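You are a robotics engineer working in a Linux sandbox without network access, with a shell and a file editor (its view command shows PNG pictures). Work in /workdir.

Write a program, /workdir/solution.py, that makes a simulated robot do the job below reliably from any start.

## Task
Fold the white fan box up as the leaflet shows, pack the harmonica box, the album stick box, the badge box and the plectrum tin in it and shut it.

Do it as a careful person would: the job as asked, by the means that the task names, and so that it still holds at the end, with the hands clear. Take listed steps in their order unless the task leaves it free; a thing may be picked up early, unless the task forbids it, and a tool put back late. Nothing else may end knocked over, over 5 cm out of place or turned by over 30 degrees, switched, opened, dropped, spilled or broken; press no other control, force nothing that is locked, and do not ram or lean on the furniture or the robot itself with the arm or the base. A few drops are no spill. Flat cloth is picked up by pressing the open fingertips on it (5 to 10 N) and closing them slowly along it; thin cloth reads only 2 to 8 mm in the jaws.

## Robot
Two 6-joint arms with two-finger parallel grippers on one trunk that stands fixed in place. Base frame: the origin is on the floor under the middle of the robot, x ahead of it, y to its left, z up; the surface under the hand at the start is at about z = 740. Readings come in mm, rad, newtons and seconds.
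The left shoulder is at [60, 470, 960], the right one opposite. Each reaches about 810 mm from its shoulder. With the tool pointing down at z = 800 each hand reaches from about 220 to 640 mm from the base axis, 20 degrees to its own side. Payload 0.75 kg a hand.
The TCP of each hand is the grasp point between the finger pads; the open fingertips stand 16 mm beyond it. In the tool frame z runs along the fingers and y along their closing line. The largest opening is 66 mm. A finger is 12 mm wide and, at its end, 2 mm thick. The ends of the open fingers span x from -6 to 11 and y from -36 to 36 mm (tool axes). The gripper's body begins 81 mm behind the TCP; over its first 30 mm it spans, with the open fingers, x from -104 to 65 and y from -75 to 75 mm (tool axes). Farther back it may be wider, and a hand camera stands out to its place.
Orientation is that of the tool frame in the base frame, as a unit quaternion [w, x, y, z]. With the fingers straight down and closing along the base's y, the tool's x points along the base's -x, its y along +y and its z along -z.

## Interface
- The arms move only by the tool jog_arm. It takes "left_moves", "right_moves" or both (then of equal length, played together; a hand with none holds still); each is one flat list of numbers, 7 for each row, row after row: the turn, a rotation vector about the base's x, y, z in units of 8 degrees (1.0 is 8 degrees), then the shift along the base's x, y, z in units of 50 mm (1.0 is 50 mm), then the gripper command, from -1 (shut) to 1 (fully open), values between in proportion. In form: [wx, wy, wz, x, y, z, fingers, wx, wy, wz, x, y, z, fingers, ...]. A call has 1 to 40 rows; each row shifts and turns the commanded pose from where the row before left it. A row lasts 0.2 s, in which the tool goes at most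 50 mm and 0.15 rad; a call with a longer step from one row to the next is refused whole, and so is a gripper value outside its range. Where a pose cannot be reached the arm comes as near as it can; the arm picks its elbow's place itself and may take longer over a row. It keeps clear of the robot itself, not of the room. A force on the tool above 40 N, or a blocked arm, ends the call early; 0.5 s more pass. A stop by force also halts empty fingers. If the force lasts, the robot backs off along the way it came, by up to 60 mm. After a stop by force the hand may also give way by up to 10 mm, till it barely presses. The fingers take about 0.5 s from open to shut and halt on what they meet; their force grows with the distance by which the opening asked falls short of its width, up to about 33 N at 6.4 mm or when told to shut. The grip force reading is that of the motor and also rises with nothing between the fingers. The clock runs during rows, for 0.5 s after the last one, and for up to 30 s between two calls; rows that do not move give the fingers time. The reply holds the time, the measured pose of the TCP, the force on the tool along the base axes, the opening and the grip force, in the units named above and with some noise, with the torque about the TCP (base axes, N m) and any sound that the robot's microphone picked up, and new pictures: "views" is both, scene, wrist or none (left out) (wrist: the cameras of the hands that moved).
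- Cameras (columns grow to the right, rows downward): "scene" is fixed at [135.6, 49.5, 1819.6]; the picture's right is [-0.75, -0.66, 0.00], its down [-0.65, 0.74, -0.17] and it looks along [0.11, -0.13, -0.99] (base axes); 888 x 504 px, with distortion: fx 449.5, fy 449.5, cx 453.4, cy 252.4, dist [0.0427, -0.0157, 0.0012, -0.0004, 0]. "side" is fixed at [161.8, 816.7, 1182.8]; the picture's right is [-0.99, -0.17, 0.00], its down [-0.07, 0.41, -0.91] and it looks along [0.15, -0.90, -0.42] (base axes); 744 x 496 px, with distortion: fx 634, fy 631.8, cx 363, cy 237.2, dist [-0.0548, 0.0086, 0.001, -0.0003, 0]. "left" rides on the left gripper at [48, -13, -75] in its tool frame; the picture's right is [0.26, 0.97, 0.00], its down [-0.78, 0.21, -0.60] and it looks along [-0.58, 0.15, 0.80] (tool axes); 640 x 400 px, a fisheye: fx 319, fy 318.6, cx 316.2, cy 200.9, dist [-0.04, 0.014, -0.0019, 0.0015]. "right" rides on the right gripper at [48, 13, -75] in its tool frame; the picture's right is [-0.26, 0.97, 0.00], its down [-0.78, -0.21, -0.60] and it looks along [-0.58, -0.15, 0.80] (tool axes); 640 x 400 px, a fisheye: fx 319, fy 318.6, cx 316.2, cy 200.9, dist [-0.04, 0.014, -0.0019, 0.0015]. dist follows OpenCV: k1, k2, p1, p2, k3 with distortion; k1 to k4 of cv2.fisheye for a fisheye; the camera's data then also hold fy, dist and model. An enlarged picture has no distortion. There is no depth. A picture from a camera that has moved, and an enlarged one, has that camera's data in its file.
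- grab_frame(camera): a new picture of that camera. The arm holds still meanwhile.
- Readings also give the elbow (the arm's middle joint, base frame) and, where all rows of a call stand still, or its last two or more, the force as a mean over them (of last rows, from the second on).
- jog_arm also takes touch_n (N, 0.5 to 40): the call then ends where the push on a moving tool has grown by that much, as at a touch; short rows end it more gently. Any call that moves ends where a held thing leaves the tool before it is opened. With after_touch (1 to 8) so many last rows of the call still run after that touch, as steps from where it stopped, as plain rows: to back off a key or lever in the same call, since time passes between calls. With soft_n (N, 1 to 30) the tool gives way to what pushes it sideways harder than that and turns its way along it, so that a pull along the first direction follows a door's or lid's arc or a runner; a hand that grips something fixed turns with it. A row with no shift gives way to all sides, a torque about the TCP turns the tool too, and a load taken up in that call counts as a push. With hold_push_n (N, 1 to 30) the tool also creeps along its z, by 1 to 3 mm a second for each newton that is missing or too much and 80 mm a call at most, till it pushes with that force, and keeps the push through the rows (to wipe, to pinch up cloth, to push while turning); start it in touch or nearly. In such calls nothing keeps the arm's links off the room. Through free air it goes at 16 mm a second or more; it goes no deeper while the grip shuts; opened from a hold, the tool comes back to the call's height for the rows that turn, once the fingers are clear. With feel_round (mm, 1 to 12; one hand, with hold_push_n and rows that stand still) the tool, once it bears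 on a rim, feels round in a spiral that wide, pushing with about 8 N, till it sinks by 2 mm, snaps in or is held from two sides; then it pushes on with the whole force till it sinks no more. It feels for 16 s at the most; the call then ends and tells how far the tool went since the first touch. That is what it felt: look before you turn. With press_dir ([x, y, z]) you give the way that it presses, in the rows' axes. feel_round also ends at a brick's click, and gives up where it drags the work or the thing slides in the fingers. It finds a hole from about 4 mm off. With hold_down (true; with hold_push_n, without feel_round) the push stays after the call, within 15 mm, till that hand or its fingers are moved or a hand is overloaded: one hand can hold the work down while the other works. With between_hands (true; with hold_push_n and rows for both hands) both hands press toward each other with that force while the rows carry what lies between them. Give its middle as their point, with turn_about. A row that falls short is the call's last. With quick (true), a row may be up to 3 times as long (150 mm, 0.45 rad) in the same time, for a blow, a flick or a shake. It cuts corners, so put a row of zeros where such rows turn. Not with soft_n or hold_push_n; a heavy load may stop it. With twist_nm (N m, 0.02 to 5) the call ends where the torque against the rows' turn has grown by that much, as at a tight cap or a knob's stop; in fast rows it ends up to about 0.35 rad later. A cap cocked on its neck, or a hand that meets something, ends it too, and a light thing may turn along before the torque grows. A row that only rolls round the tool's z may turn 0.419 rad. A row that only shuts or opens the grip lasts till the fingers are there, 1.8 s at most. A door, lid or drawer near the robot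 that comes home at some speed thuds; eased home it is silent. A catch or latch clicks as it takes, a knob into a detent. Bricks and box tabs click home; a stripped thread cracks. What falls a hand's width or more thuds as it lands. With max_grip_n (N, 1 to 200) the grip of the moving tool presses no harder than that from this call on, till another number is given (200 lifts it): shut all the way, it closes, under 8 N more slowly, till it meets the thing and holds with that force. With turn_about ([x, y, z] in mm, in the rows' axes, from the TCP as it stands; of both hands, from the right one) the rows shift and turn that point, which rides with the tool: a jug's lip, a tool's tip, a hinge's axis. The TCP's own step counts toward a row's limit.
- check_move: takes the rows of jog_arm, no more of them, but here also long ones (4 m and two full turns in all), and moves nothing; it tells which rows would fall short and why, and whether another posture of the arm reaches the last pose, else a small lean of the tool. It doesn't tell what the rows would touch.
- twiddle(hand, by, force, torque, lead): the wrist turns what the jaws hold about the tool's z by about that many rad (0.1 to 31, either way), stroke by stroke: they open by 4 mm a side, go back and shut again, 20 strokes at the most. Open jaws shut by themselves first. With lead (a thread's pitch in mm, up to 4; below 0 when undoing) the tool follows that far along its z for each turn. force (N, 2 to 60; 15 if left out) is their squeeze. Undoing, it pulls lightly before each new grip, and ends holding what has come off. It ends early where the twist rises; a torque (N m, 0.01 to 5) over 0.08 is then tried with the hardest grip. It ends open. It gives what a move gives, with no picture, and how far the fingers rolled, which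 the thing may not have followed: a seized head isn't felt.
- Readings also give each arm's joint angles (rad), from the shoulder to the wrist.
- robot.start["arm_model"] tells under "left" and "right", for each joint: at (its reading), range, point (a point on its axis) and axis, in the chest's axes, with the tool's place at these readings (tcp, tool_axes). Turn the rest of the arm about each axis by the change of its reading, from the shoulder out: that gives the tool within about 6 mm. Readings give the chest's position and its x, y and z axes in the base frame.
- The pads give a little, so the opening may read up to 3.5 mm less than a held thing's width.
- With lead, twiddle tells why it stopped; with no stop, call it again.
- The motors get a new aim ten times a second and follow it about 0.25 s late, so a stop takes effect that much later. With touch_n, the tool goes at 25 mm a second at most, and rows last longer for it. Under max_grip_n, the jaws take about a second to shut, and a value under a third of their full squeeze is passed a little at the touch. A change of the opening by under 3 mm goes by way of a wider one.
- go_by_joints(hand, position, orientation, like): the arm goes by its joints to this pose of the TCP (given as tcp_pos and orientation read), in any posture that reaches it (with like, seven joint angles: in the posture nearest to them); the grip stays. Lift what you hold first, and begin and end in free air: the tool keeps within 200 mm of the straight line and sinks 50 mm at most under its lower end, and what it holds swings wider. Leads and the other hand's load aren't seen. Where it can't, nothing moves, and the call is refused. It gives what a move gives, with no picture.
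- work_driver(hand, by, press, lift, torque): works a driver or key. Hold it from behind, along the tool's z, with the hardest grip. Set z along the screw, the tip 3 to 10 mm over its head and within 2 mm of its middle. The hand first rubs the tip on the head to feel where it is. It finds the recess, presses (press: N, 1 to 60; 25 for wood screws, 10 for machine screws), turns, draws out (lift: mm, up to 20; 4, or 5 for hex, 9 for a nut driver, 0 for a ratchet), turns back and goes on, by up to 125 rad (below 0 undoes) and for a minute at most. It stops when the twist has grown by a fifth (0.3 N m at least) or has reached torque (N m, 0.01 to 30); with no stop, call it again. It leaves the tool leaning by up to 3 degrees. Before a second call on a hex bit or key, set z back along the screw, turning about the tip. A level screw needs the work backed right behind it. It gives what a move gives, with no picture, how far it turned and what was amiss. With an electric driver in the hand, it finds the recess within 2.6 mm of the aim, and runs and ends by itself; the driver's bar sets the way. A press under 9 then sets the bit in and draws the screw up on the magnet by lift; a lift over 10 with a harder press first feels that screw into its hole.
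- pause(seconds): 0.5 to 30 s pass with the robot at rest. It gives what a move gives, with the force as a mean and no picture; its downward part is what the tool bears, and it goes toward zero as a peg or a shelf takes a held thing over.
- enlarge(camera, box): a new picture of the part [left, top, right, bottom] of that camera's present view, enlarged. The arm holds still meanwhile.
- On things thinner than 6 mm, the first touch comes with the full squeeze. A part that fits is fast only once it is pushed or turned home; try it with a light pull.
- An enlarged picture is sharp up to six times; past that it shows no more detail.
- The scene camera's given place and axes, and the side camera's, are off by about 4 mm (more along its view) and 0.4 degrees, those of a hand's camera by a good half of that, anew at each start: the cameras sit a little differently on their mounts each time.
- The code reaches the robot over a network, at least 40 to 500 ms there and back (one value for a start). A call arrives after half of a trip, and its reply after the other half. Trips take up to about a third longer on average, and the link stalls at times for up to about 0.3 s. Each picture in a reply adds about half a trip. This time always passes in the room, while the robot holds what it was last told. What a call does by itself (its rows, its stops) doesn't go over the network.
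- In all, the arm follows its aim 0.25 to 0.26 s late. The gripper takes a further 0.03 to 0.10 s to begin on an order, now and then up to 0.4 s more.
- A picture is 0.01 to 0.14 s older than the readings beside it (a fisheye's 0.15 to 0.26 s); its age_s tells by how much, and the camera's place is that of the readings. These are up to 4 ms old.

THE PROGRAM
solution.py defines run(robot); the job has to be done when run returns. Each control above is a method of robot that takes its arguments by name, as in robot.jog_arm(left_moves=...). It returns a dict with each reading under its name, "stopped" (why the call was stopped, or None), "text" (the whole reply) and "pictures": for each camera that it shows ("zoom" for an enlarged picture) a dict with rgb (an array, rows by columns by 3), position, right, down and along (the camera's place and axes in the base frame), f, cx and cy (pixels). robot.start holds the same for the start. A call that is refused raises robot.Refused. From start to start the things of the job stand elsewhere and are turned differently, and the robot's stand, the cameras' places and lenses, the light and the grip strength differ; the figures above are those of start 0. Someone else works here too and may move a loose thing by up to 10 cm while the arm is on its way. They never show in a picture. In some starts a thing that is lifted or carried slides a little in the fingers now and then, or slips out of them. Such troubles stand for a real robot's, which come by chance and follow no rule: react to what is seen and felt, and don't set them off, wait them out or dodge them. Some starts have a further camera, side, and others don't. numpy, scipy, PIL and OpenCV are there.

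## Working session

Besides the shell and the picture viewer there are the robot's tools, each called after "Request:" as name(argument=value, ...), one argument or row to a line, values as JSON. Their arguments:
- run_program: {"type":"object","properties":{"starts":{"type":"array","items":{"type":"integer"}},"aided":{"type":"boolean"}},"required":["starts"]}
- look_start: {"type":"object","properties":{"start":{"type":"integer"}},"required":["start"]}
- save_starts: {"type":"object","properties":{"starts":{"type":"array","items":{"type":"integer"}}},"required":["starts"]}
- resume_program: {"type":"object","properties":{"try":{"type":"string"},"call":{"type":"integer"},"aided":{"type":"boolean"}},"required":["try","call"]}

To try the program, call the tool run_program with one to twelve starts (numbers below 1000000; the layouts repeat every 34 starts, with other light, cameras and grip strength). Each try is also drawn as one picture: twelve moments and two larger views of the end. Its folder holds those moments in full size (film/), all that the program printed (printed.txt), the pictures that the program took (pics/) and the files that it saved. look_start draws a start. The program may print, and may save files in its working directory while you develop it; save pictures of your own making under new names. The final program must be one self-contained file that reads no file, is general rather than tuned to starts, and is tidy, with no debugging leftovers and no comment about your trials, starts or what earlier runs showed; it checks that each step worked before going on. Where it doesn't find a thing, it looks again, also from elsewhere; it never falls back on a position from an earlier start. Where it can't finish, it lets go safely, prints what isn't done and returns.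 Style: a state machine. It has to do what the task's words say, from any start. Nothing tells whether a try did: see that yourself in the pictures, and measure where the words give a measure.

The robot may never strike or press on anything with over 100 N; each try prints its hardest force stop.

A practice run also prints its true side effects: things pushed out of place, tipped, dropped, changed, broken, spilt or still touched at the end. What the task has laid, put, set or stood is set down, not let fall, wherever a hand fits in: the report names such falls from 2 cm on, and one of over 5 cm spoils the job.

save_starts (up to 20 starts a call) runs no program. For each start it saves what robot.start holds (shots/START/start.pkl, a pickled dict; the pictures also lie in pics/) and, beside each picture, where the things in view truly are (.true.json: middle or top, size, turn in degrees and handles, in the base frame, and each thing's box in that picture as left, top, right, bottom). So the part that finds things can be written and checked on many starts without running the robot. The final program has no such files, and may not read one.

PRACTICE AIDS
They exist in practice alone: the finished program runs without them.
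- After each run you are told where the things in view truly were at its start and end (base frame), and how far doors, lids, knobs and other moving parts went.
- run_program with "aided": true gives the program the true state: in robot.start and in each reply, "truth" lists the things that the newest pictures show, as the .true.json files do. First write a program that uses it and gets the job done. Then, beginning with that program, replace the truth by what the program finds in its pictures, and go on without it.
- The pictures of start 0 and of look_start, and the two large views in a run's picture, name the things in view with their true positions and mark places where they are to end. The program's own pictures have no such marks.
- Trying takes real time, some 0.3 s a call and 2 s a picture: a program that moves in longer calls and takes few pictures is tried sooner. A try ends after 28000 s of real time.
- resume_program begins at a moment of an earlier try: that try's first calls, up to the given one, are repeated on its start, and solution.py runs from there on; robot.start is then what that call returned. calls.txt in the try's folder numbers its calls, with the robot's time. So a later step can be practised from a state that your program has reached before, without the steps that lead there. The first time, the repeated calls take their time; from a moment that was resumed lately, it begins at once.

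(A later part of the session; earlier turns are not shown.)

View /workdir/runs/078_start110/film.png

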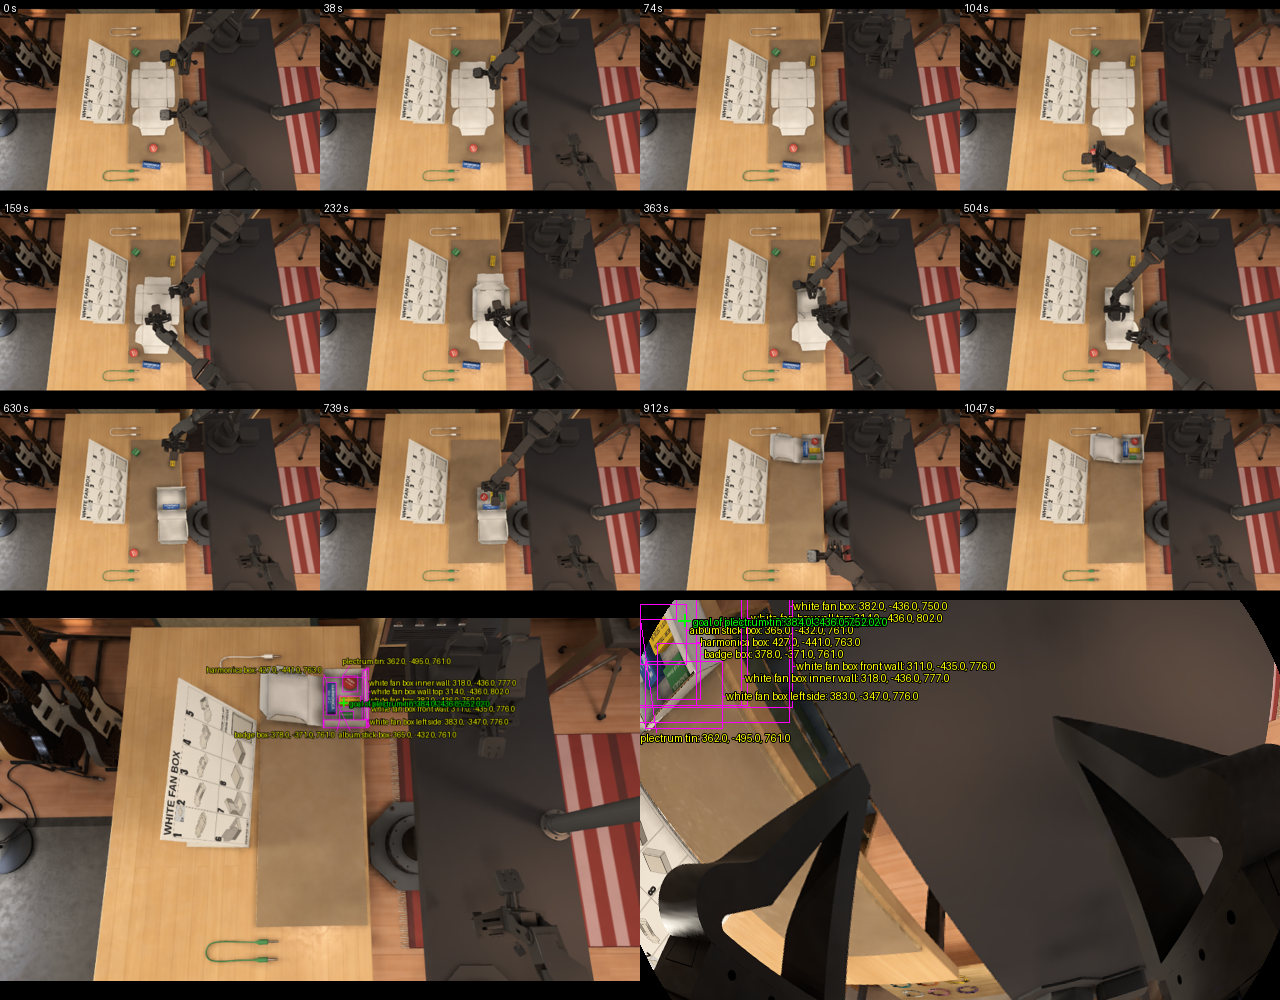

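```bash
cd /workdir; cat src/d.py
```

```text
# ---------------------------------------------------------------- picking and placing

@dataclass
class Berth:
    """Which hand lays a thing where in the box, how that hand is tilted, and the room that the thing may take."""
    hand: str
    spot: tuple
    azimuth: float
    tilt: float
    zone: tuple     # least X, least Y, most X, most Y


BERTHS = {HARMONICA: Berth("left", (4, 45), 0, 25, (-81, 22, 81, 70)),
          ALBUM: Berth("right", (-4, -13), 90, 0, (-27, -54, 20, 30)),
          BADGES: Berth("right", (-52, -9), 0, 0, (-81, -54, -18, 30)),
          TIN: Berth("left", (44, -12), -48, 35, (10, -54, 81, 30))}
INSIDE = (-90, -66, 90, 72)
CARRY_HEIGHT = {"left": 135, "right": 85}


def gripper_balls(opening):
    """The gripper as balls (x, y, z from the fingertips, radius)."""
    fingers = [(x * (4 + back / 9), s * (opening / 2 + 1 + back / 4), -back, 1.5 + back / 4)
               for back in (2, 9, 18, 30, 48, 72) for x in (-1, 1) for s in (-1, 1)]
    body = [(48, 0, -85, 22), (0, 55, -112, 25), (0, -55, -112, 25), (0, 0, -112, 30), (-80, 0, -145, 35)]
    return np.array(fingers + body)


class Packer(Folder):
    """Finds the four things, picks them up and sets them down."""

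    def __init__(self, robot):
        super().__init__(robot)
        self.lying = {}             # thing: its pose when last seen
        self.board = None           # the middle of the board's far edge
        self.carrying = None        # (hand, thing, the fingertips' pose in the thing's frame)
        self.misses = Counter()     # thing: tries to take it since the last that worked
        self.failed = defaultdict(list)     # thing: the fingertips' poses in those tries

    def spot(self, thing, around, view=None):
        """A thing's pose near a place, by default from an enlarged view from above, or None. It may lie on its side."""
        view, fits = view or self.rig.scene_view(with_margin(around, 95)), []
        for lying in [thing] if thing.round else [thing, thing.toppled()]:
            rough = search_thing(view, lying, vec(*around[:2], BOARD_TOP), (90, 90))
            if rough is not None:
                pose, count, share = fit_thing([view], lying, rough, (10, 10, 1, 2, 2, 10))
                if count >= 15 and share > 0.4:
                    fits.append((share + 0.2 * (lying.size[2] < lying.size[1]), lying.size, pose))
        if not fits:
            return None
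        _, thing.size, self.lying[thing] = max(fits, key=lambda f: f[0])
        return self.lying[thing]

    def spot_anywhere(self, thing, view):
        middle = self.board(vec(40 - BOARD_DEPTH / 2, 0, 0))
        rough = search_thing(view, thing, middle, (240, 580)) or search_thing(view, thing.toppled(), middle, (240, 580))
        return rough and self.spot(thing, rough.p, view if view.hand else None)

    def find(self, thing):
        """Look for a thing where it last was, all over the table, again with the hands away, then from the hands."""
        self.retire(BERTHS[thing].hand)
        pose = self.spot(thing, self.lying[thing].p) if thing in self.lying else None
        for hands in ([], HANDS):
            if pose is None:
                self.retire(*hands)
                pose = self.spot_anywhere(thing, self.rig.scene_view())
        for hand in HANDS:
            if pose is None:
                pose = self.spot_anywhere(thing, self.view_from(hand))
        if pose is None:
            raise Fault(f"the {thing.name} is not to be seen")
        return pose

    def sight(self, thing, views, near):
        """A thing's pose from close views, or None. It may lie aslant over the board's edge."""
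        for rough in (search_thing(views[-1], thing, near.p - Z * thing.size[2] / 2, (130, 130)), near):
            if rough is not None:
                level = fit_thing(views, thing, rough, (10, 10, 6, 0.3, 0.3, 10))
                slanted = max((fit_thing(views, thing, rough.nudged(vec(0, 0, 0, *lean, 0)), (10, 10, 4, 10, 10, 10))
                               for lean in ((0, 0), (20, 0), (-20, 0), (0, 15), (0, -15))), key=lambda f: f[1])
                aslant = slanted[0].R[2, 2] < np.cos(np.radians(7)) and slanted[1] >= level[1] + 6 * (len(views) == 1)
                pose, count, share = fit_thing(views[-1:], thing, (slanted if aslant else level)[0],
                                               (3, 3, 1, 0.5, 0.5, 3), (4, 2, 2))
                if count >= 20 and share > 0.65:
                    return pose
        return None

    def obstacles(self, apart_from):
        """Points on the card and the other things that a hand has to keep off."""
        points = [frame(PANELS[name].points) for name, frame in self.box.frames().items()]
        points += [other.footprint(pose) + Z * z * other.size[2] for other, pose in self.lying.items()
                   if other is not apart_from for z in (0, 0.5)]
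        leaflet = [(10 + 0.55 * (z + 9), y, z) for z in range(0, 260, 20) for y in range(-290, 200, 20)]
        points = np.vstack([*points, self.board(leaflet)])
        return points[points[:, 2] > BOARD_TOP + 6]

    def trouble(self, hand, pose, opening, obstacles):
        """How awkward, close to obstacles or close to the robot's stand a pose of the hand is."""
        balls = gripper_balls(opening)
        near = obstacles[np.linalg.norm(obstacles - pose.p, axis=1) < 230]
        gap = (np.linalg.norm(pose(balls[:, :3])[:, None] - near, axis=2) - balls[:, 3:]).min(initial=50)
        stand = max(0, self.crowding(hand, pose) + 4) if pose.p[0] < 340 else 0
        return self.arms[hand].cost(pose) + max(0, 9 - gap) / 3 + max(0, 1 - gap) + stand

    def choose_grip(self, thing, pose):
        """The best way to take a thing: its pose, turned to suit, the fingertips' pose in that frame, the opening."""
        berth, (length, width, height) = BERTHS[thing], thing.size
        obstacles, options = self.obstacles(thing), []
        spins = range(0, 360, 20 if thing.round else 90 if length == width else 180)
        shifts = (0, -12, 12) if length > width else (0,)
        for spin, lean, shift in product(spins, (0, 12, -12), shifts):
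            turned, (c, n) = pose.nudged(vec(0, 0, 0, 0, 0, spin)), cos_sin(berth.tilt + lean)
            grip = Pose(vec(shift + 7 * n / c, 0, 6 + 5.5 * abs(n) - height / 2), tool(0, berth.tilt + lean))
            over = turned @ grip
            repeats = sum(norm(over.p - old.p) < 10 and norm(over.R - old.R) < 0.2 for old in self.failed[thing])
            for spare in (22, 12):
                opening = min(OPEN, width + spare)
                cost = abs(shift) / 8 + abs(lean) / 4 + (22 - spare) / 10 + 3 * repeats
                options.append((cost + self.trouble(berth.hand, over, opening, obstacles), turned, grip, opening))
        return min(options, key=lambda option: option[0])[1:]

    def draw_out(self, thing, pose):
        """Slide a thing under the fingertips, away from the robot's stand, if the gripper has no room there."""
        hand = BERTHS[thing].hand
        turned, grip, _ = self.choose_grip(thing, pose)
        short = self.crowding(hand, turned @ grip) + 10 * min(self.misses[thing], 3)
        if short < 0:
            return pose
        top, obstacles = pose.p + vec(-3, 0, thing.size[2] / 2 + 1), self.obstacles(thing)
        R = min((tool(0, -tilt) for tilt in (5, 15, 25)), key=lambda R: self.trouble(hand, Pose(top, R), 26, obstacles))
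        self.rig.go(hand, *self.approach(hand, Aim(top + 14 * Z, R, 26), 135), settle=True)
        self.rig.go(hand, Aim(top, speed=5), Aim(force=-7 * Z), Aim(top + (short + 15) * X, speed=6), Aim(force=ZERO),
                    self.raised(hand, 50))
        return self.find(thing)

    def examine(self, thing, pose):
        """A thing's exact pose, from two looks with the camera of the hand that is to take it."""
        hand = BERTHS[thing].hand
        arm = self.arms[hand]
        for attempt in range(3):
            pose, grip, _ = self.choose_grip(thing, pose)
            over = pose @ grip
            aside = 55 * over.R[:, 1] * np.sign(over.R[:, 1] @ (arm.chain.points[1] - over.p))
            back, middle = over.R[:, 2] / over.R[2, 2], over.p + 18 * over.R[:, 0] * [1, 1, 0]
            self.rig.go(hand, *self.approach(hand, Aim(middle + aside + 105 * back, over.R, OPEN), 135),
                        rest=1, settle=True)
            views = [self.rig.hand_view(hand)]
            self.rig.go(hand, Aim(middle + 80 * back, speed=25), rest=1, settle=True)
            views.append(self.rig.hand_view(hand))
            seen = self.sight(thing, views, pose)
            if seen is None and attempt == 2:
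                seen = pose     # glare can spoil the close views; the one from above has to do then
            if seen is not None and norm(seen.p - pose.p) < 30:
                return seen
            pose = seen or self.sight(thing, views[1:], pose) or self.find(thing)
        raise Fault(f"the {thing.name} does not stay where it was seen")

    def pick(self, thing):
        """Take a thing and lift it."""
        hand = BERTHS[thing].hand
        pose = self.draw_out(thing, self.find(thing))
        self.misses[thing] += 1
        self.lying[thing] = self.examine(thing, pose)
        pose, grip, opening = self.choose_grip(thing, self.lying[thing])
        arm, width, over = self.arms[hand], thing.size[1], pose @ grip
        self.failed[thing].append(over)
        self.rig.go(hand, Aim(over.p + 65 * Z, over.R, opening, swing=True), Aim(over(-28 * Z), speed=20),
                    rest=1, settle=True)
        self.rig.go(hand, Aim(over.p, speed=8))
        if norm(arm.error) > 7:
            raise Fault(f"the fingers do not get round the {thing.name}")
        self.rig.go(hand, *[Aim(opening=width + d) for d in (8, 3, -3, -9)], rest=2)
        if abs(arm.opening - width + 1.5) > 3.5:
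            self.rig.go(hand, Aim(opening=opening), rest=1)
            raise Fault(f"the {thing.name} is not squarely between the fingers")
        self.carrying = hand, thing, pose.inverse() @ arm.pose
        del self.lying[thing], self.misses[thing], self.failed[thing]
        self.rig.go(hand, Aim(over(-15 * Z), speed=10), loaded=True)

    def check_load(self):
        """See how the carried thing lies in the fingers now."""
        hand, thing, grip = self.carrying
        arm = self.arms[hand]
        if arm.opening < thing.size[1] - 6:
            raise Fault(f"the {thing.name} has slipped out")
        pose, count, share = fit_thing([self.rig.hand_view(hand)], thing, arm.pose @ grip.inverse(),
                                       (8, 1, 5, 2, 15, 2), (14, 8, 4, 2, 1.5))
        if count >= 20 and share > 0.6:
            self.carrying = hand, thing, pose.inverse() @ arm.pose

    def hand_pose_for(self, place):
        """The pose that sets the carried thing level at place, or as nearly level as the arm allows."""
        hand, thing, grip = self.carrying
        usual = tool(0, BERTHS[thing].tilt)
        for share in (1, 0.6, 0.3, 0):
            R = rot(share * rotvec(grip.R @ usual.T)) @ usual
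            slant = R @ grip.R.T
            rise = abs(slant[2]) @ thing.size / 2 - thing.size[2] / 2
            pose = place @ Pose(slant @ grip.p + rise * Z, R)
            if self.arms[hand].cost(pose) < 10:
                break
        return pose

    def carry(self, place):
        """Bring the thing to hang over a pose."""
        hand, pose = self.carrying[0], self.hand_pose_for(place)
        self.rig.go(hand, *self.approach(hand, Aim(pose.p + 58 * Z, pose.R, speed=20), CARRY_HEIGHT[hand]),
                    rest=1, settle=True, loaded=True)

    def put(self, place, sink=0.0):
        """Set the thing down from there; the surface may be lower than the pose has it by sink."""
        hand, thing, _ = self.carrying
        self.check_load()
        pose = self.hand_pose_for(place)
        self.rig.go(hand, Aim(pose.p + 55 * Z, pose.R, speed=10), Aim(pose.p + 14 * Z, speed=14),
                    settle=True, loaded=True)
        self.rig.go(hand, Aim(pose.p - (1.5 + sink) * Z, speed=5), rest=1)
        if self.arms[hand].pose.p[2] - pose.p[2] > 8:
            raise Fault(f"the {thing.name} does not come down where it should")
        self.let_go()
        self.lying[thing] = place

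    def let_go(self):
        hand, thing, _ = self.carrying
        arm, width = self.arms[hand], thing.size[1]
        p = vec(*arm.aim.p[:2], arm.pose.p[2])
        self.carrying = None
        self.rig.go(hand, Aim(p, opening=width - 2), Aim(opening=width + 3), Aim(opening=width + 7), Aim(),
                    Aim(p + 25 * Z, speed=8), Aim(p + 75 * Z, speed=20), rest=1)

    def room_round_card(self, stands):
        """A function that gives points' distance from all that the card and the fingers sweep at these stands."""
        step, corner = 3.0, self.board(vec(-BOARD_DEPTH / 2, 0, 0))[:2] - (400, 700)
        free = np.ones((270, 470), np.uint8)
        shapes = [panel.outline for panel in PANELS.values()] + [mirrored([(165, 180), (165, 235)])]
        tongues = [mirrored([(30, -215), (30, -170)]), mirrored([(35, 290), (35, 360)])]
        poses = [self.box.pose, *stands]
        sweeps = [(shape, a, b) for shape in shapes for a, b in zip(poses, poses[1:])]
        for shape, a, b in sweeps + [(shape, stands[-1], stands[-1]) for shape in tongues]:
            points = np.vstack([pose(np.insert(np.array(shape, float), 2, 0, 1))[:, :2] for pose in (a, b)])
            cv2.fillConvexPoly(free, cv2.convexHull(((points - corner)[:, ::-1] / step).round().astype(np.int32)), 0)
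        distance = cv2.distanceTransform(free, cv2.DIST_L2, 5) * step
        return lambda points: float(sample(distance, (points[:, :2] - corner)[:, ::-1] / step).min())

    def choose_parking(self, thing, room):
        """A free, flat place for the carried thing, on the board if there is one, else on the table beside it."""
        hand, _, grip = self.carrying
        side = 1 if hand == "left" else -1
        others = [other.footprint(pose)[:, :2] for other, pose in self.lying.items()]
        options = []
        for x, y, azimuth in product(range(-305, -20, 10), range(170, 520, 10), range(0, 360, 45)):
            on_board = Pose(vec(x, side * y, thing.size[2] / 2), turn(Z, azimuth))
            rim = thing.footprint(on_board)
            inside = min(400 - abs(rim[:, 1]).max(), -rim[:, 0].max(), BOARD_DEPTH + rim[:, 0].min())
            beside = min(abs(rim[:, 1]).min() - 405, -90 - rim[:, 0].max(), BOARD_DEPTH - 15 + rim[:, 0].min())
            if max(inside, beside) > 4:
                rim = self.board(rim)
                gap = min((np.linalg.norm(rim[:, None, :2] - other, axis=2).min() for other in others), default=99)
                if min(room(rim) - 8, gap - 18) > 0:
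                    options.append((3 * (inside <= 4) + max(0, 35 - room(rim)) / 10 + max(0, 40 - gap) / 10
                                    + max(0, 12 - max(inside, beside)) / 8
                                    + norm(rim.mean(0) - self.arms[hand].pose.p) / 200, self.board @ on_board))
< truncated lines 265-294 >
...8):
                break
        raise Fault("the box does not stay where it was seen")


# ---------------------------------------------------------------- the job

CALIBRATION_POSES = {
    "left": [((-10, 170, 140), tool(0, 0)), ((-20, 90, 100), turn(X, -30) @ tool(0, 5)), ((0, 60, 110), tool(-45, 25)),
             ((30, 70, 90), tool(-90, 30)), ((-80, 150, 100), tool(-115, 15)), ((20, 220, 110), tool(-90, -10)),
             ((0, 190, 140), tool(-150, 5))],
    "right": [((-20, -90, 130), tool(0, 0)), ((-50, -130, 100), turn(X, 20) @ tool(-20, 10)),
              ((30, -130, 110), tool(60, 0)), ((60, -60, 90), tool(90, 22)), ((-80, -70, 100), tool(115, 15)),
              ((-20, -130, 110), tool(90, -15)), ((0, -60, 140), tool(150, 5))]}
FOLDS = ("sides", "front_ears", "back_ears", "front", "roll", "lock", "tuck", "wings", "back")
TRIES = {"roll": 9, "pack": 10, "clear": 8, "shut": 5}


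def undone(state):
    if state == "shut":
        return "the box is packed but not shut"
    if state == "pack":
        return "the box is folded but not fully packed, and not shut"
    return f"the box is not fully folded (stopped at '{state}'), not packed and not shut"


class Job(Packer):
    """The state machine. Each state does one step, checks it and names the next."""

    def __init__(self, robot):
        super().__init__(robot)
        self.stands = {}            # where the box frame is to lie for each step
        self.next_fold = "sides"    # where to go on once the things are out of the way
        self.faults = Counter()

    def run(self, state="survey"):
        visits = Counter()
        while state:
            visits[state] += 1
            try:
                state = getattr(self, state)()
                go_on = visits[state] < 20
            except (Fault, ValueError, cv2.error) as fault:
                print(f"{state}: {fault}")
                self.faults[state] += 1
                go_on = self.recover() and self.faults[state] < TRIES.get(state, 4)
                if go_on and state in FOLDS:
                    self.next_fold, state = "roll" if state == "lock" else state, "clear"
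            if not go_on:
                self.recover()
                print(f"Not done: {undone(state)}.")
                return
        print("The box is folded, packed and shut.")

    def recover(self):
        """Set down what is carried, let go of the card and bring both hands to rest."""
        for attempt in range(4):
            try:
                if self.carrying:
                    self.put_back(anywhere=attempt >= 2)
                for hand in HANDS:
                    if hand not in self.resting:
                        self.back_off(hand)
                    self.resting.discard(hand)
                    self.retire(hand, height=170)
                return True
            except Fault as fault:
                print(f"while letting go: {fault}")
        return False

    def back_off(self, hand):
        """Open the jaws and draw them back along the fingers, or straight up where the robot's stand is behind them."""
        arm = self.arms[hand]
        away = arm.pose(-25 * Z) if self.crowding(hand, arm.pose) < 0 else arm.pose.p + 25 * Z
        self.rig.go(hand, Aim(arm.pose.p, arm.pose.R, force=ZERO),
                    Aim(opening=min(OPEN, max(arm.aim.opening, arm.opening + 14))), Aim(),
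                    Aim(away, speed=10), exact=False)

    def put_back(self, anywhere):
        """Lay the carried thing in a free place, or else on whatever is under it."""
        hand, thing, _ = self.carrying
        arm = self.arms[hand]
        self.rig.go(hand, Aim(), rest=2)
        if arm.opening < thing.size[1] - 6:
            self.carrying = None
        elif anywhere:
            while arm.error[2] < 6 and arm.aim.p[2] > BOARD_TOP - 15:
                self.rig.go(hand, Aim(arm.aim.p - 6 * Z, speed=6), exact=False)
            self.let_go()
        else:
            self.park(self.room_for_work())

    def keep_hold(self, hold, stand, loosely=False):
        """Have this hand, and it alone, on the card, and the card at a stand."""
        goal = self.stands[stand]
        self.retire(OTHER[hold.hand])
        if self.holder != hold.hand:
            self.retire(hold.hand)
            self.look()
            if not self.can_hold(hold, self.box.pose):
                self.hold(FLOOR_BY_RIGHT if hold.hand == "left" else LID_BY_LEFT)
                self.bring(goal)
                self.retire(*HANDS)
                self.look()
            self.hold(hold)
        if not loosely or self.is_off(goal, 12, 4):
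            self.bring(goal, vec(0, 205, 0) if hold is LID_BY_RIGHT else ZERO)

    def take_tray(self, z=20):
        """Have the front wall in the right hand, and the tray at its stand."""
        self.grip_front(z)
        self.look()
        if self.is_off(self.stands["tray"], 25, 7):
            self.bring(self.stands["tray"])

    def place_tray(self):
        """Have the tray at its stand, and both hands away from it."""
        if self.is_off(self.stands["tray"], 28, 8):
            self.take_tray(z=32)
            self.free_front()
            self.retire("right")
            self.look()

    def fix(self, angles):
        """These creases are where they will stay."""
        self.box = self.box.folded(angles)
        self.locked |= set(angles)

    def confirm(self, angles, short=0, **more):
        """Look whether these panels are folded; those that are not count as flat again."""
        self.look({**angles, **more})
        flat = [name for name, angle in angles.items() if not self.is_folded(name, angle, short)]
        if flat:
            self.box = self.box.folded(dict.fromkeys([*flat, *more], 0))
            raise Fault(f"still flat: {flat}")

    def still_flat(self, name, order=SIDES):
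        return [s for s in order if not self.box.angles.get((name, s))]

    def survey(self):
        for hand in HANDS:
            self.rig.anchor(hand, REST[hand])
            self.resting.add(hand)
        self.rig.scene_fix = Pose(ZERO, np.eye(3))
        blank = search_box(self.rig.scene_view(), Box(Pose(SITE + 30 * X, np.eye(3))), 260, range(-30, 31, 3))
        self.box, _ = fit_rig(self.rig, blank, self.rig.scene_view(with_margin(blank.corners(), 45)), [])
        self.look()
        return "calibrate"

    def calibrate(self):
        """The arms' readings are some degrees off; the flat blank, seen from many sides, tells by how much."""
        views = []
        for hand in HANDS:
            self.resting.discard(hand)
            for p, R in CALIBRATION_POSES[hand]:
                self.rig.go(hand, Aim(SITE + p, R, OPEN, swing=True, speed=40), rest=2)
                views.append(self.rig.hand_view(hand))
            self.retire(hand, height=160)
        before = self.box.pose.p
        self.look()
        if norm(self.box.pose.p - before) > 2:
            raise Fault("the blank was moved meanwhile")
        box, share = fit_rig(self.rig, self.box, self.view, views)
        if share < 0.55:
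            raise Fault("the views of the blank do not agree")
        self.box = box
        for hand in HANDS:
            self.rig.anchor(hand, REST[hand])
        self.board = box.pose @ Pose(vec(board_far_edge(self.rig.scene_view(), box), 59, 0), np.eye(3))
        return "plan"

    def plan(self):
        """Choose where the card is to lie for each fold: a fingertip needs board beside the edge that it lifts."""
        far, (x, y, _) = self.board.p[0], self.box.pose.p
        x, y = np.clip(x, SITE[0] - 10, SITE[0]), np.clip(y, SITE[1] - 8, SITE[1] + 10)

        def square(x):
            return Pose(vec(x, y, BOARD_TOP), np.eye(3))

        def stand(x):
            # the far wing has to stay short of the leaflet behind the board
            return Pose(vec(x, y, BOARD_TOP), turn(Z, np.clip((x + 120 - far) / 3.6, 0, 7)))

        def near_stand(hand, edge, R, stand):
            aim = self.at(vec(*edge, 0) - 10 * X, poker(X, R), OPEN, X)
            aim = self.box.pose.inverse() @ Pose(aim.p, aim.R)
            least = x + 5 + self.crowding(hand, stand(x) @ aim)
            return stand(max(least, x - 10, far - BOARD_DEPTH + 15 - edge[0]))

        self.stands = {
            ("side", 1): stand(min(x, far - 163)),
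            ("side", -1): near_stand("right", (-139.4, -42), tool(90, 17), stand),
            "ears": stand(min(x, max(far - 120, x - 12))),
            ("wing", 1): stand(min(x, far - 152)),
            ("wing", -1): near_stand("left", (-127, 205), tool(-90, 17), square),
            "tray": Pose(vec(x - 5, y + 5, BOARD_TOP), np.eye(3))}
        for name, hold in ((("side", -1), FLOOR_BY_LEFT), (("wing", -1), LID_BY_RIGHT)):
            for _ in range(10):
                if not self.can_hold(hold, self.stands[name].nudged(vec(0, 0, -5, 0, 0, 0))):
                    self.stands[name].p[1] += 6 if hold.hand == "left" else -6
        return "clear"

    def in_turn(self, name):
        """The two sides, the one whose stand is nearer first."""
        return sorted(SIDES, key=lambda s: norm(self.stands[name, s].p - self.box.pose.p))

    def room_for_work(self):
        stands = [self.stands[name, s] for name in ("side", "wing") for s in self.in_turn("side")]
        return self.room_round_card(stands + [self.stands["tray"]])

    def clear(self):
        """Lay aside the things that are in the way of the card or of the fingers that fold it."""
        if self.next_fold == "roll":
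            self.tray_stands()
        else:
            self.look()
        room = self.room_for_work()
        for thing in THINGS:
            self.find(thing)
        for thing in THINGS:
            if room(thing.footprint(self.lying[thing])) < 5:
                self.pick(thing)
                self.park(room)
                if room(thing.footprint(self.find(thing))) < 3:
                    raise Fault(f"the {thing.name} is still in the way")
        return self.next_fold

    def sides(self):
        for s in self.still_flat("side", self.in_turn("side")):
            self.keep_hold(FLOOR_BY_LEFT, ("side", s))
            self.fold_side(s)
            self.retire("right")
            self.confirm({("side", s): 64}, short=25)
        return "front_ears"

    def front_ears(self):
        return self.ears("front ear", "right", -1, "back_ears")

    def back_ears(self):
        return self.ears("back ear", "left", 1, "front")

    def ears(self, name, hand, end, then):
        self.keep_hold(FLOOR_BY_LEFT if hand == "right" else FLOOR_BY_RIGHT, "ears")
        for s in self.still_flat(name):
            self.fold_ear(hand, s, end)
        self.retire(hand)
        self.confirm({(name, s): 62 for s in SIDES})
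        return then

    def front(self):
        self.keep_hold(FLOOR_BY_LEFT_NARROW, "ears")
        self.fold_front()
        self.retire("right")
        self.confirm({"front": 35}, top=38)
        return "roll"

    def tray_stands(self):
        self.retire(*HANDS)
        self.look(TRAY, SPRUNG)
        if self.box.angles["front"] < 70:
            self.rig.clicks = 0
            return False
        self.box = self.box.folded(TRAY)
        return True

    def roll(self):
        if self.rig.clicks >= 2 and self.tray_stands():
            return "lock"
        self.keep_hold(FLOOR_BY_LEFT_NARROW, "ears", loosely=True)
        self.box = self.box.folded(SPRUNG)
        self.roll_front()
        if not self.tray_stands():
            raise Fault("the front wall has sprung open again")
        return "lock"

    def lock(self):
        """Both tabs click as they take. If they never do, a wall that stays doubled has to be enough."""
        self.press_front()
        if self.rig.clicks < 2:
            self.grip_front()
            self.seat_tabs()
            self.free_front()
            self.press_front()
        if self.rig.clicks < 2 and self.faults["lock"] < 2:
            raise Fault("the tabs have not clicked into their slots")
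        if not self.tray_stands():
            return "roll"
        self.fix(TRAY)
        return "tuck"

    def tuck(self):
        self.retire("left")
        self.look()
        self.take_tray()
        for s in SIDES:
            if ("back ear", s) not in self.locked:
                self.tuck_back_ear(s)
                self.fix({("back ear", s): 90})
        self.free_front()
        return "wings"

    def wings(self):
        for s in self.still_flat("wing", self.in_turn("wing")):
            self.keep_hold(LID_BY_RIGHT, ("wing", s))
            self.fold_wing(s)
            self.retire("left")
            self.confirm({("wing", s): 86}, short=55)
            self.fix({("wing", s): 88})
        self.keep_hold(LID_BY_RIGHT, "tray")
        return "back"

    def back(self):
        self.retire(*HANDS)
        self.look()
        self.take_tray()
        if not self.box.angles.get("back"):
            self.raise_by_wing()
            self.box = self.box.folded({"back": 12})
        self.fold_back_and_flap()
        self.free_front()
        self.retire(*HANDS)
        self.fix(LID_OPEN)
        self.look()
        return "pack"

    def pack(self):
        """Stow one thing, first any that lies in the way of the others. When that keeps failing, inside is enough."""
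        self.retire(*HANDS)
        self.look()
        self.place_tray()
        for thing in THINGS:
            self.find(thing)
        astray = [thing for thing in THINGS
                  if self.share_within(thing, BERTHS[thing].zone if self.faults["pack"] < 6 else INSIDE) < 1]
        if not astray:
            return "shut"
        thing = min(astray, key=lambda thing: self.share_within(thing, (-110, -90, 110, 310)) == 0)
        self.stow(thing)
        self.find(thing)
        if self.share_within(thing, BERTHS[thing].zone) < 1:
            raise Fault(f"the {thing.name} does not lie where it should")
        return "pack"

    def lid_is_down(self):
        self.retire(*HANDS)
        self.locked -= set(LID_OPEN)
        self.look(LID_SHUT, LID_AJAR, LID_OPEN)
        if self.box.angles["back"] < 28:
            self.fix(LID_OPEN)
            self.look()
        inside = self.view.project(self.box.pose([(x, y, 20) for x in range(-80, 81, 4) for y in range(-55, 60, 4)]))
        showing = sum(sample(self.view.maps(thing.colour)[0], inside).mean() for thing in (HARMONICA, ALBUM, BADGES))
        return showing < 0.05 and self.box.angles["back"] > 72 and self.box.angles["lid"] > 68

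    def shut(self):
        if not self.lid_is_down():
            self.place_tray()
            self.shut_lid()
            if not self.lid_is_down():
                raise Fault("the lid has sprung open again")
        if self.press_lid() > 58 or not self.lid_is_down():
            raise Fault("the lid does not go down flush")
        return None


def run(robot):
    Job(robot).run()
```

```bash
cd /workdir; sed -n 262,297p src/d.py; cat runs/078_start110/printed.txt; grep -n "" runs/078_start110/calls.txt | awk 'NR>270' | cut -c1-220 | head -150
```

```text
                    options.append((3 * (inside <= 4) + max(0, 35 - room(rim)) / 10 + max(0, 40 - gap) / 10
                                    + max(0, 12 - max(inside, beside)) / 8
                                    + norm(rim.mean(0) - self.arms[hand].pose.p) / 200, self.board @ on_board))
        obstacles = self.obstacles(thing)
        options = [(cost + self.trouble(hand, place @ grip, thing.size[1] + 16, obstacles), place)
                   for cost, place in sorted(options, key=lambda option: option[0])[:400]]
        cost, place = min(options, key=lambda option: option[0], default=(np.inf, None))
        if cost > 25:
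            raise Fault(f"there is no room to lay the {thing.name} aside")
        return place

    def park(self, room):
        place = self.choose_parking(self.carrying[1], room)
        self.carry(place)
        self.put(place, sink=2 if abs(self.board.inverse()(place.p)[1]) < 400 else 10)

    def share_within(self, thing, zone):
        """How much of a thing's rim lies in a zone of the box."""
        rim = self.box.pose.inverse()(thing.footprint(self.lying[thing]))[:, :2]
        return ((rim > zone[:2]) & (rim < zone[2:])).all(1).mean()

    def stow(self, thing):
        """Take a thing to its berth, following the box if that has been moved meanwhile."""
        berth = BERTHS[thing]
        self.pick(thing)
        for _ in range(3):
            before = self.box.pose
            place = before @ Pose(vec(*berth.spot, CARD + thing.size[2] / 2), turn(Z, berth.azimuth))
            self.carry(place)
            self.look()
            if not self.is_off(before, 6, 3):
                return self.put(place)
            if self.is_off(before, 25, 8):
                break
        raise Fault("the box does not stay where it was seen")

pack: the fingers do not get round the album stick box
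pack: the fingers do not get round the album stick box
pack: the fingers do not get round the album stick box
pack: the box is not to be seen
pack: the box is not to be seen
pack: the box is not to be seen
pack: the box is not to be seen
pack: the box is not to be seen
pack: the box is not to be seen
pack: the box is not to be seen
Not done: the box is folded but not fully packed, and not shut.
271:271 592.9 s jog_arm
272:272 593.2 s grab_frame
273:273 595.8 s jog_arm
274:274 597.5 s jog_arm
275:275 600.1 s jog_arm
276:276 601.4 s jog_arm
277:277 606.7 s jog_arm
278:278 607.0 s enlarge
279:279 607.7 s grab_frame
280:280 609.6 s jog_arm
281:281 611.4 s jog_arm
282:282 614.9 s jog_arm
283:283 616.4 s jog_arm
284:284 619.5 s go_by_joints
285:285 619.9 s enlarge
286:286 620.4 s enlarge
287:287 621.1 s enlarge
288:288 621.8 s enlarge
289:289 622.4 s enlarge
290:290 623.0 s enlarge
291:291 623.6 s enlarge
292:292 627.3 s jog_arm
293:293 627.7 s grab_frame
294:294 629.5 s jog_arm
295:295 629.8 s grab_frame
296:296 632.0 s jog_arm
297:297 633.7 s jog_arm
298:298 636.2 s jog_arm
299:299 637.4 s jog_arm
300:300 640.9 s jog_arm
301:301 641.3 s enlarge
302:302 642.0 s grab_frame
303:303 643.9 s jog_arm
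304:304 645.8 s jog_arm
305:305 649.2 s jog_arm
306:306 650.7 s jog_arm
307:307 652.8 s go_by_joints
308:308 653.2 s enlarge
309:309 653.8 s enlarge
310:310 654.6 s enlarge
311:311 655.4 s enlarge
312:312 656.0 s enlarge
313:313 656.5 s enlarge
314:314 657.1 s enlarge
315:315 663.3 s jog_arm
316:316 663.6 s grab_frame
317:317 665.4 s jog_arm
318:318 665.7 s grab_frame
319:319 668.0 s jog_arm
320:320 669.7 s jog_arm
321:321 672.6 s jog_arm
322:322 673.9 s jog_arm
323:323 678.5 s jog_arm
324:324 678.9 s enlarge
325:325 679.7 s grab_frame
326:326 681.5 s jog_arm
327:327 683.4 s jog_arm
328:328 686.7 s jog_arm
329:329 688.2 s jog_arm
330:330 690.1 s go_by_joints
331:331 690.5 s enlarge
332:332 691.1 s enlarge
333:333 691.8 s enlarge
334:334 692.5 s enlarge
335:335 693.1 s enlarge
336:336 693.6 s enlarge
337:337 694.2 s enlarge
338:338 700.1 s jog_arm
339:339 700.6 s grab_frame
340:340 702.4 s jog_arm
341:341 702.8 s grab_frame
342:342 705.6 s jog_arm
343:343 707.3 s jog_arm
344:344 709.7 s jog_arm
345:345 710.9 s jog_arm
346:346 716.1 s jog_arm
347:347 716.5 s enlarge
348:348 717.3 s grab_frame
349:349 719.2 s jog_arm
350:350 721.1 s jog_arm
351:351 724.5 s jog_arm
352:352 726.0 s jog_arm
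353:353 728.8 s go_by_joints
354:354 729.1 s enlarge
355:355 729.7 s enlarge
356:356 730.4 s enlarge
357:357 731.0 s enlarge
358:358 731.7 s enlarge
359:359 732.3 s enlarge
360:360 732.8 s enlarge
361:361 736.7 s jog_arm
362:362 737.0 s grab_frame
363:363 738.9 s jog_arm
364:364 739.2 s grab_frame
365:365 741.6 s jog_arm
366:366 743.2 s jog_arm
367:367 744.5 s jog_arm
368:368 745.5 s go_by_joints
369:369 747.8 s jog_arm
370:370 749.8 s jog_arm
371:371 751.9 s go_by_joints
372:372 752.3 s enlarge
373:373 753.0 s enlarge
374:374 753.6 s enlarge
375:375 754.2 s enlarge
376:376 754.8 s enlarge
377:377 755.4 s enlarge
378:378 763.0 s jog_arm
379:379 763.3 s grab_frame
380:380 765.1 s jog_arm
381:381 765.5 s grab_frame
382:382 773.0 s jog_arm
383:383 774.7 s jog_arm
384:384 775.9 s jog_arm
385:385 777.0 s go_by_joints
386:386 779.2 s jog_arm
387:387 781.3 s jog_arm
388:388 783.3 s go_by_joints
389:389 783.7 s enlarge
390:390 784.4 s enlarge
391:391 785.0 s enlarge
392:392 785.6 s enlarge
393:393 786.2 s enlarge
394:394 786.8 s enlarge
395:395 794.4 s jog_arm
396:396 794.7 s grab_frame
397:397 796.6 s jog_arm
398:398 796.9 s grab_frame
399:399 799.1 s jog_arm
400:400 800.8 s jog_arm
401:401 802.0 s jog_arm
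402:402 803.0 s go_by_joints
403:403 805.1 s jog_arm
404:404 807.3 s jog_arm
405:405 810.2 s go_by_joints
406:406 810.6 s enlarge
407:407 811.3 s enlarge
408:408 811.9 s enlarge
409:409 812.6 s enlarge
410:410 813.2 s enlarge
411:411 813.8 s enlarge
412:412 821.4 s jog_arm
413:413 821.8 s grab_frame
414:414 823.6 s jog_arm
415:415 823.9 s grab_frame
416:416 826.1 s jog_arm
417:417 827.8 s jog_arm
418:418 830.1 s jog_arm
419:419 831.4 s jog_arm
420:420 839.0 s jog_arm
```

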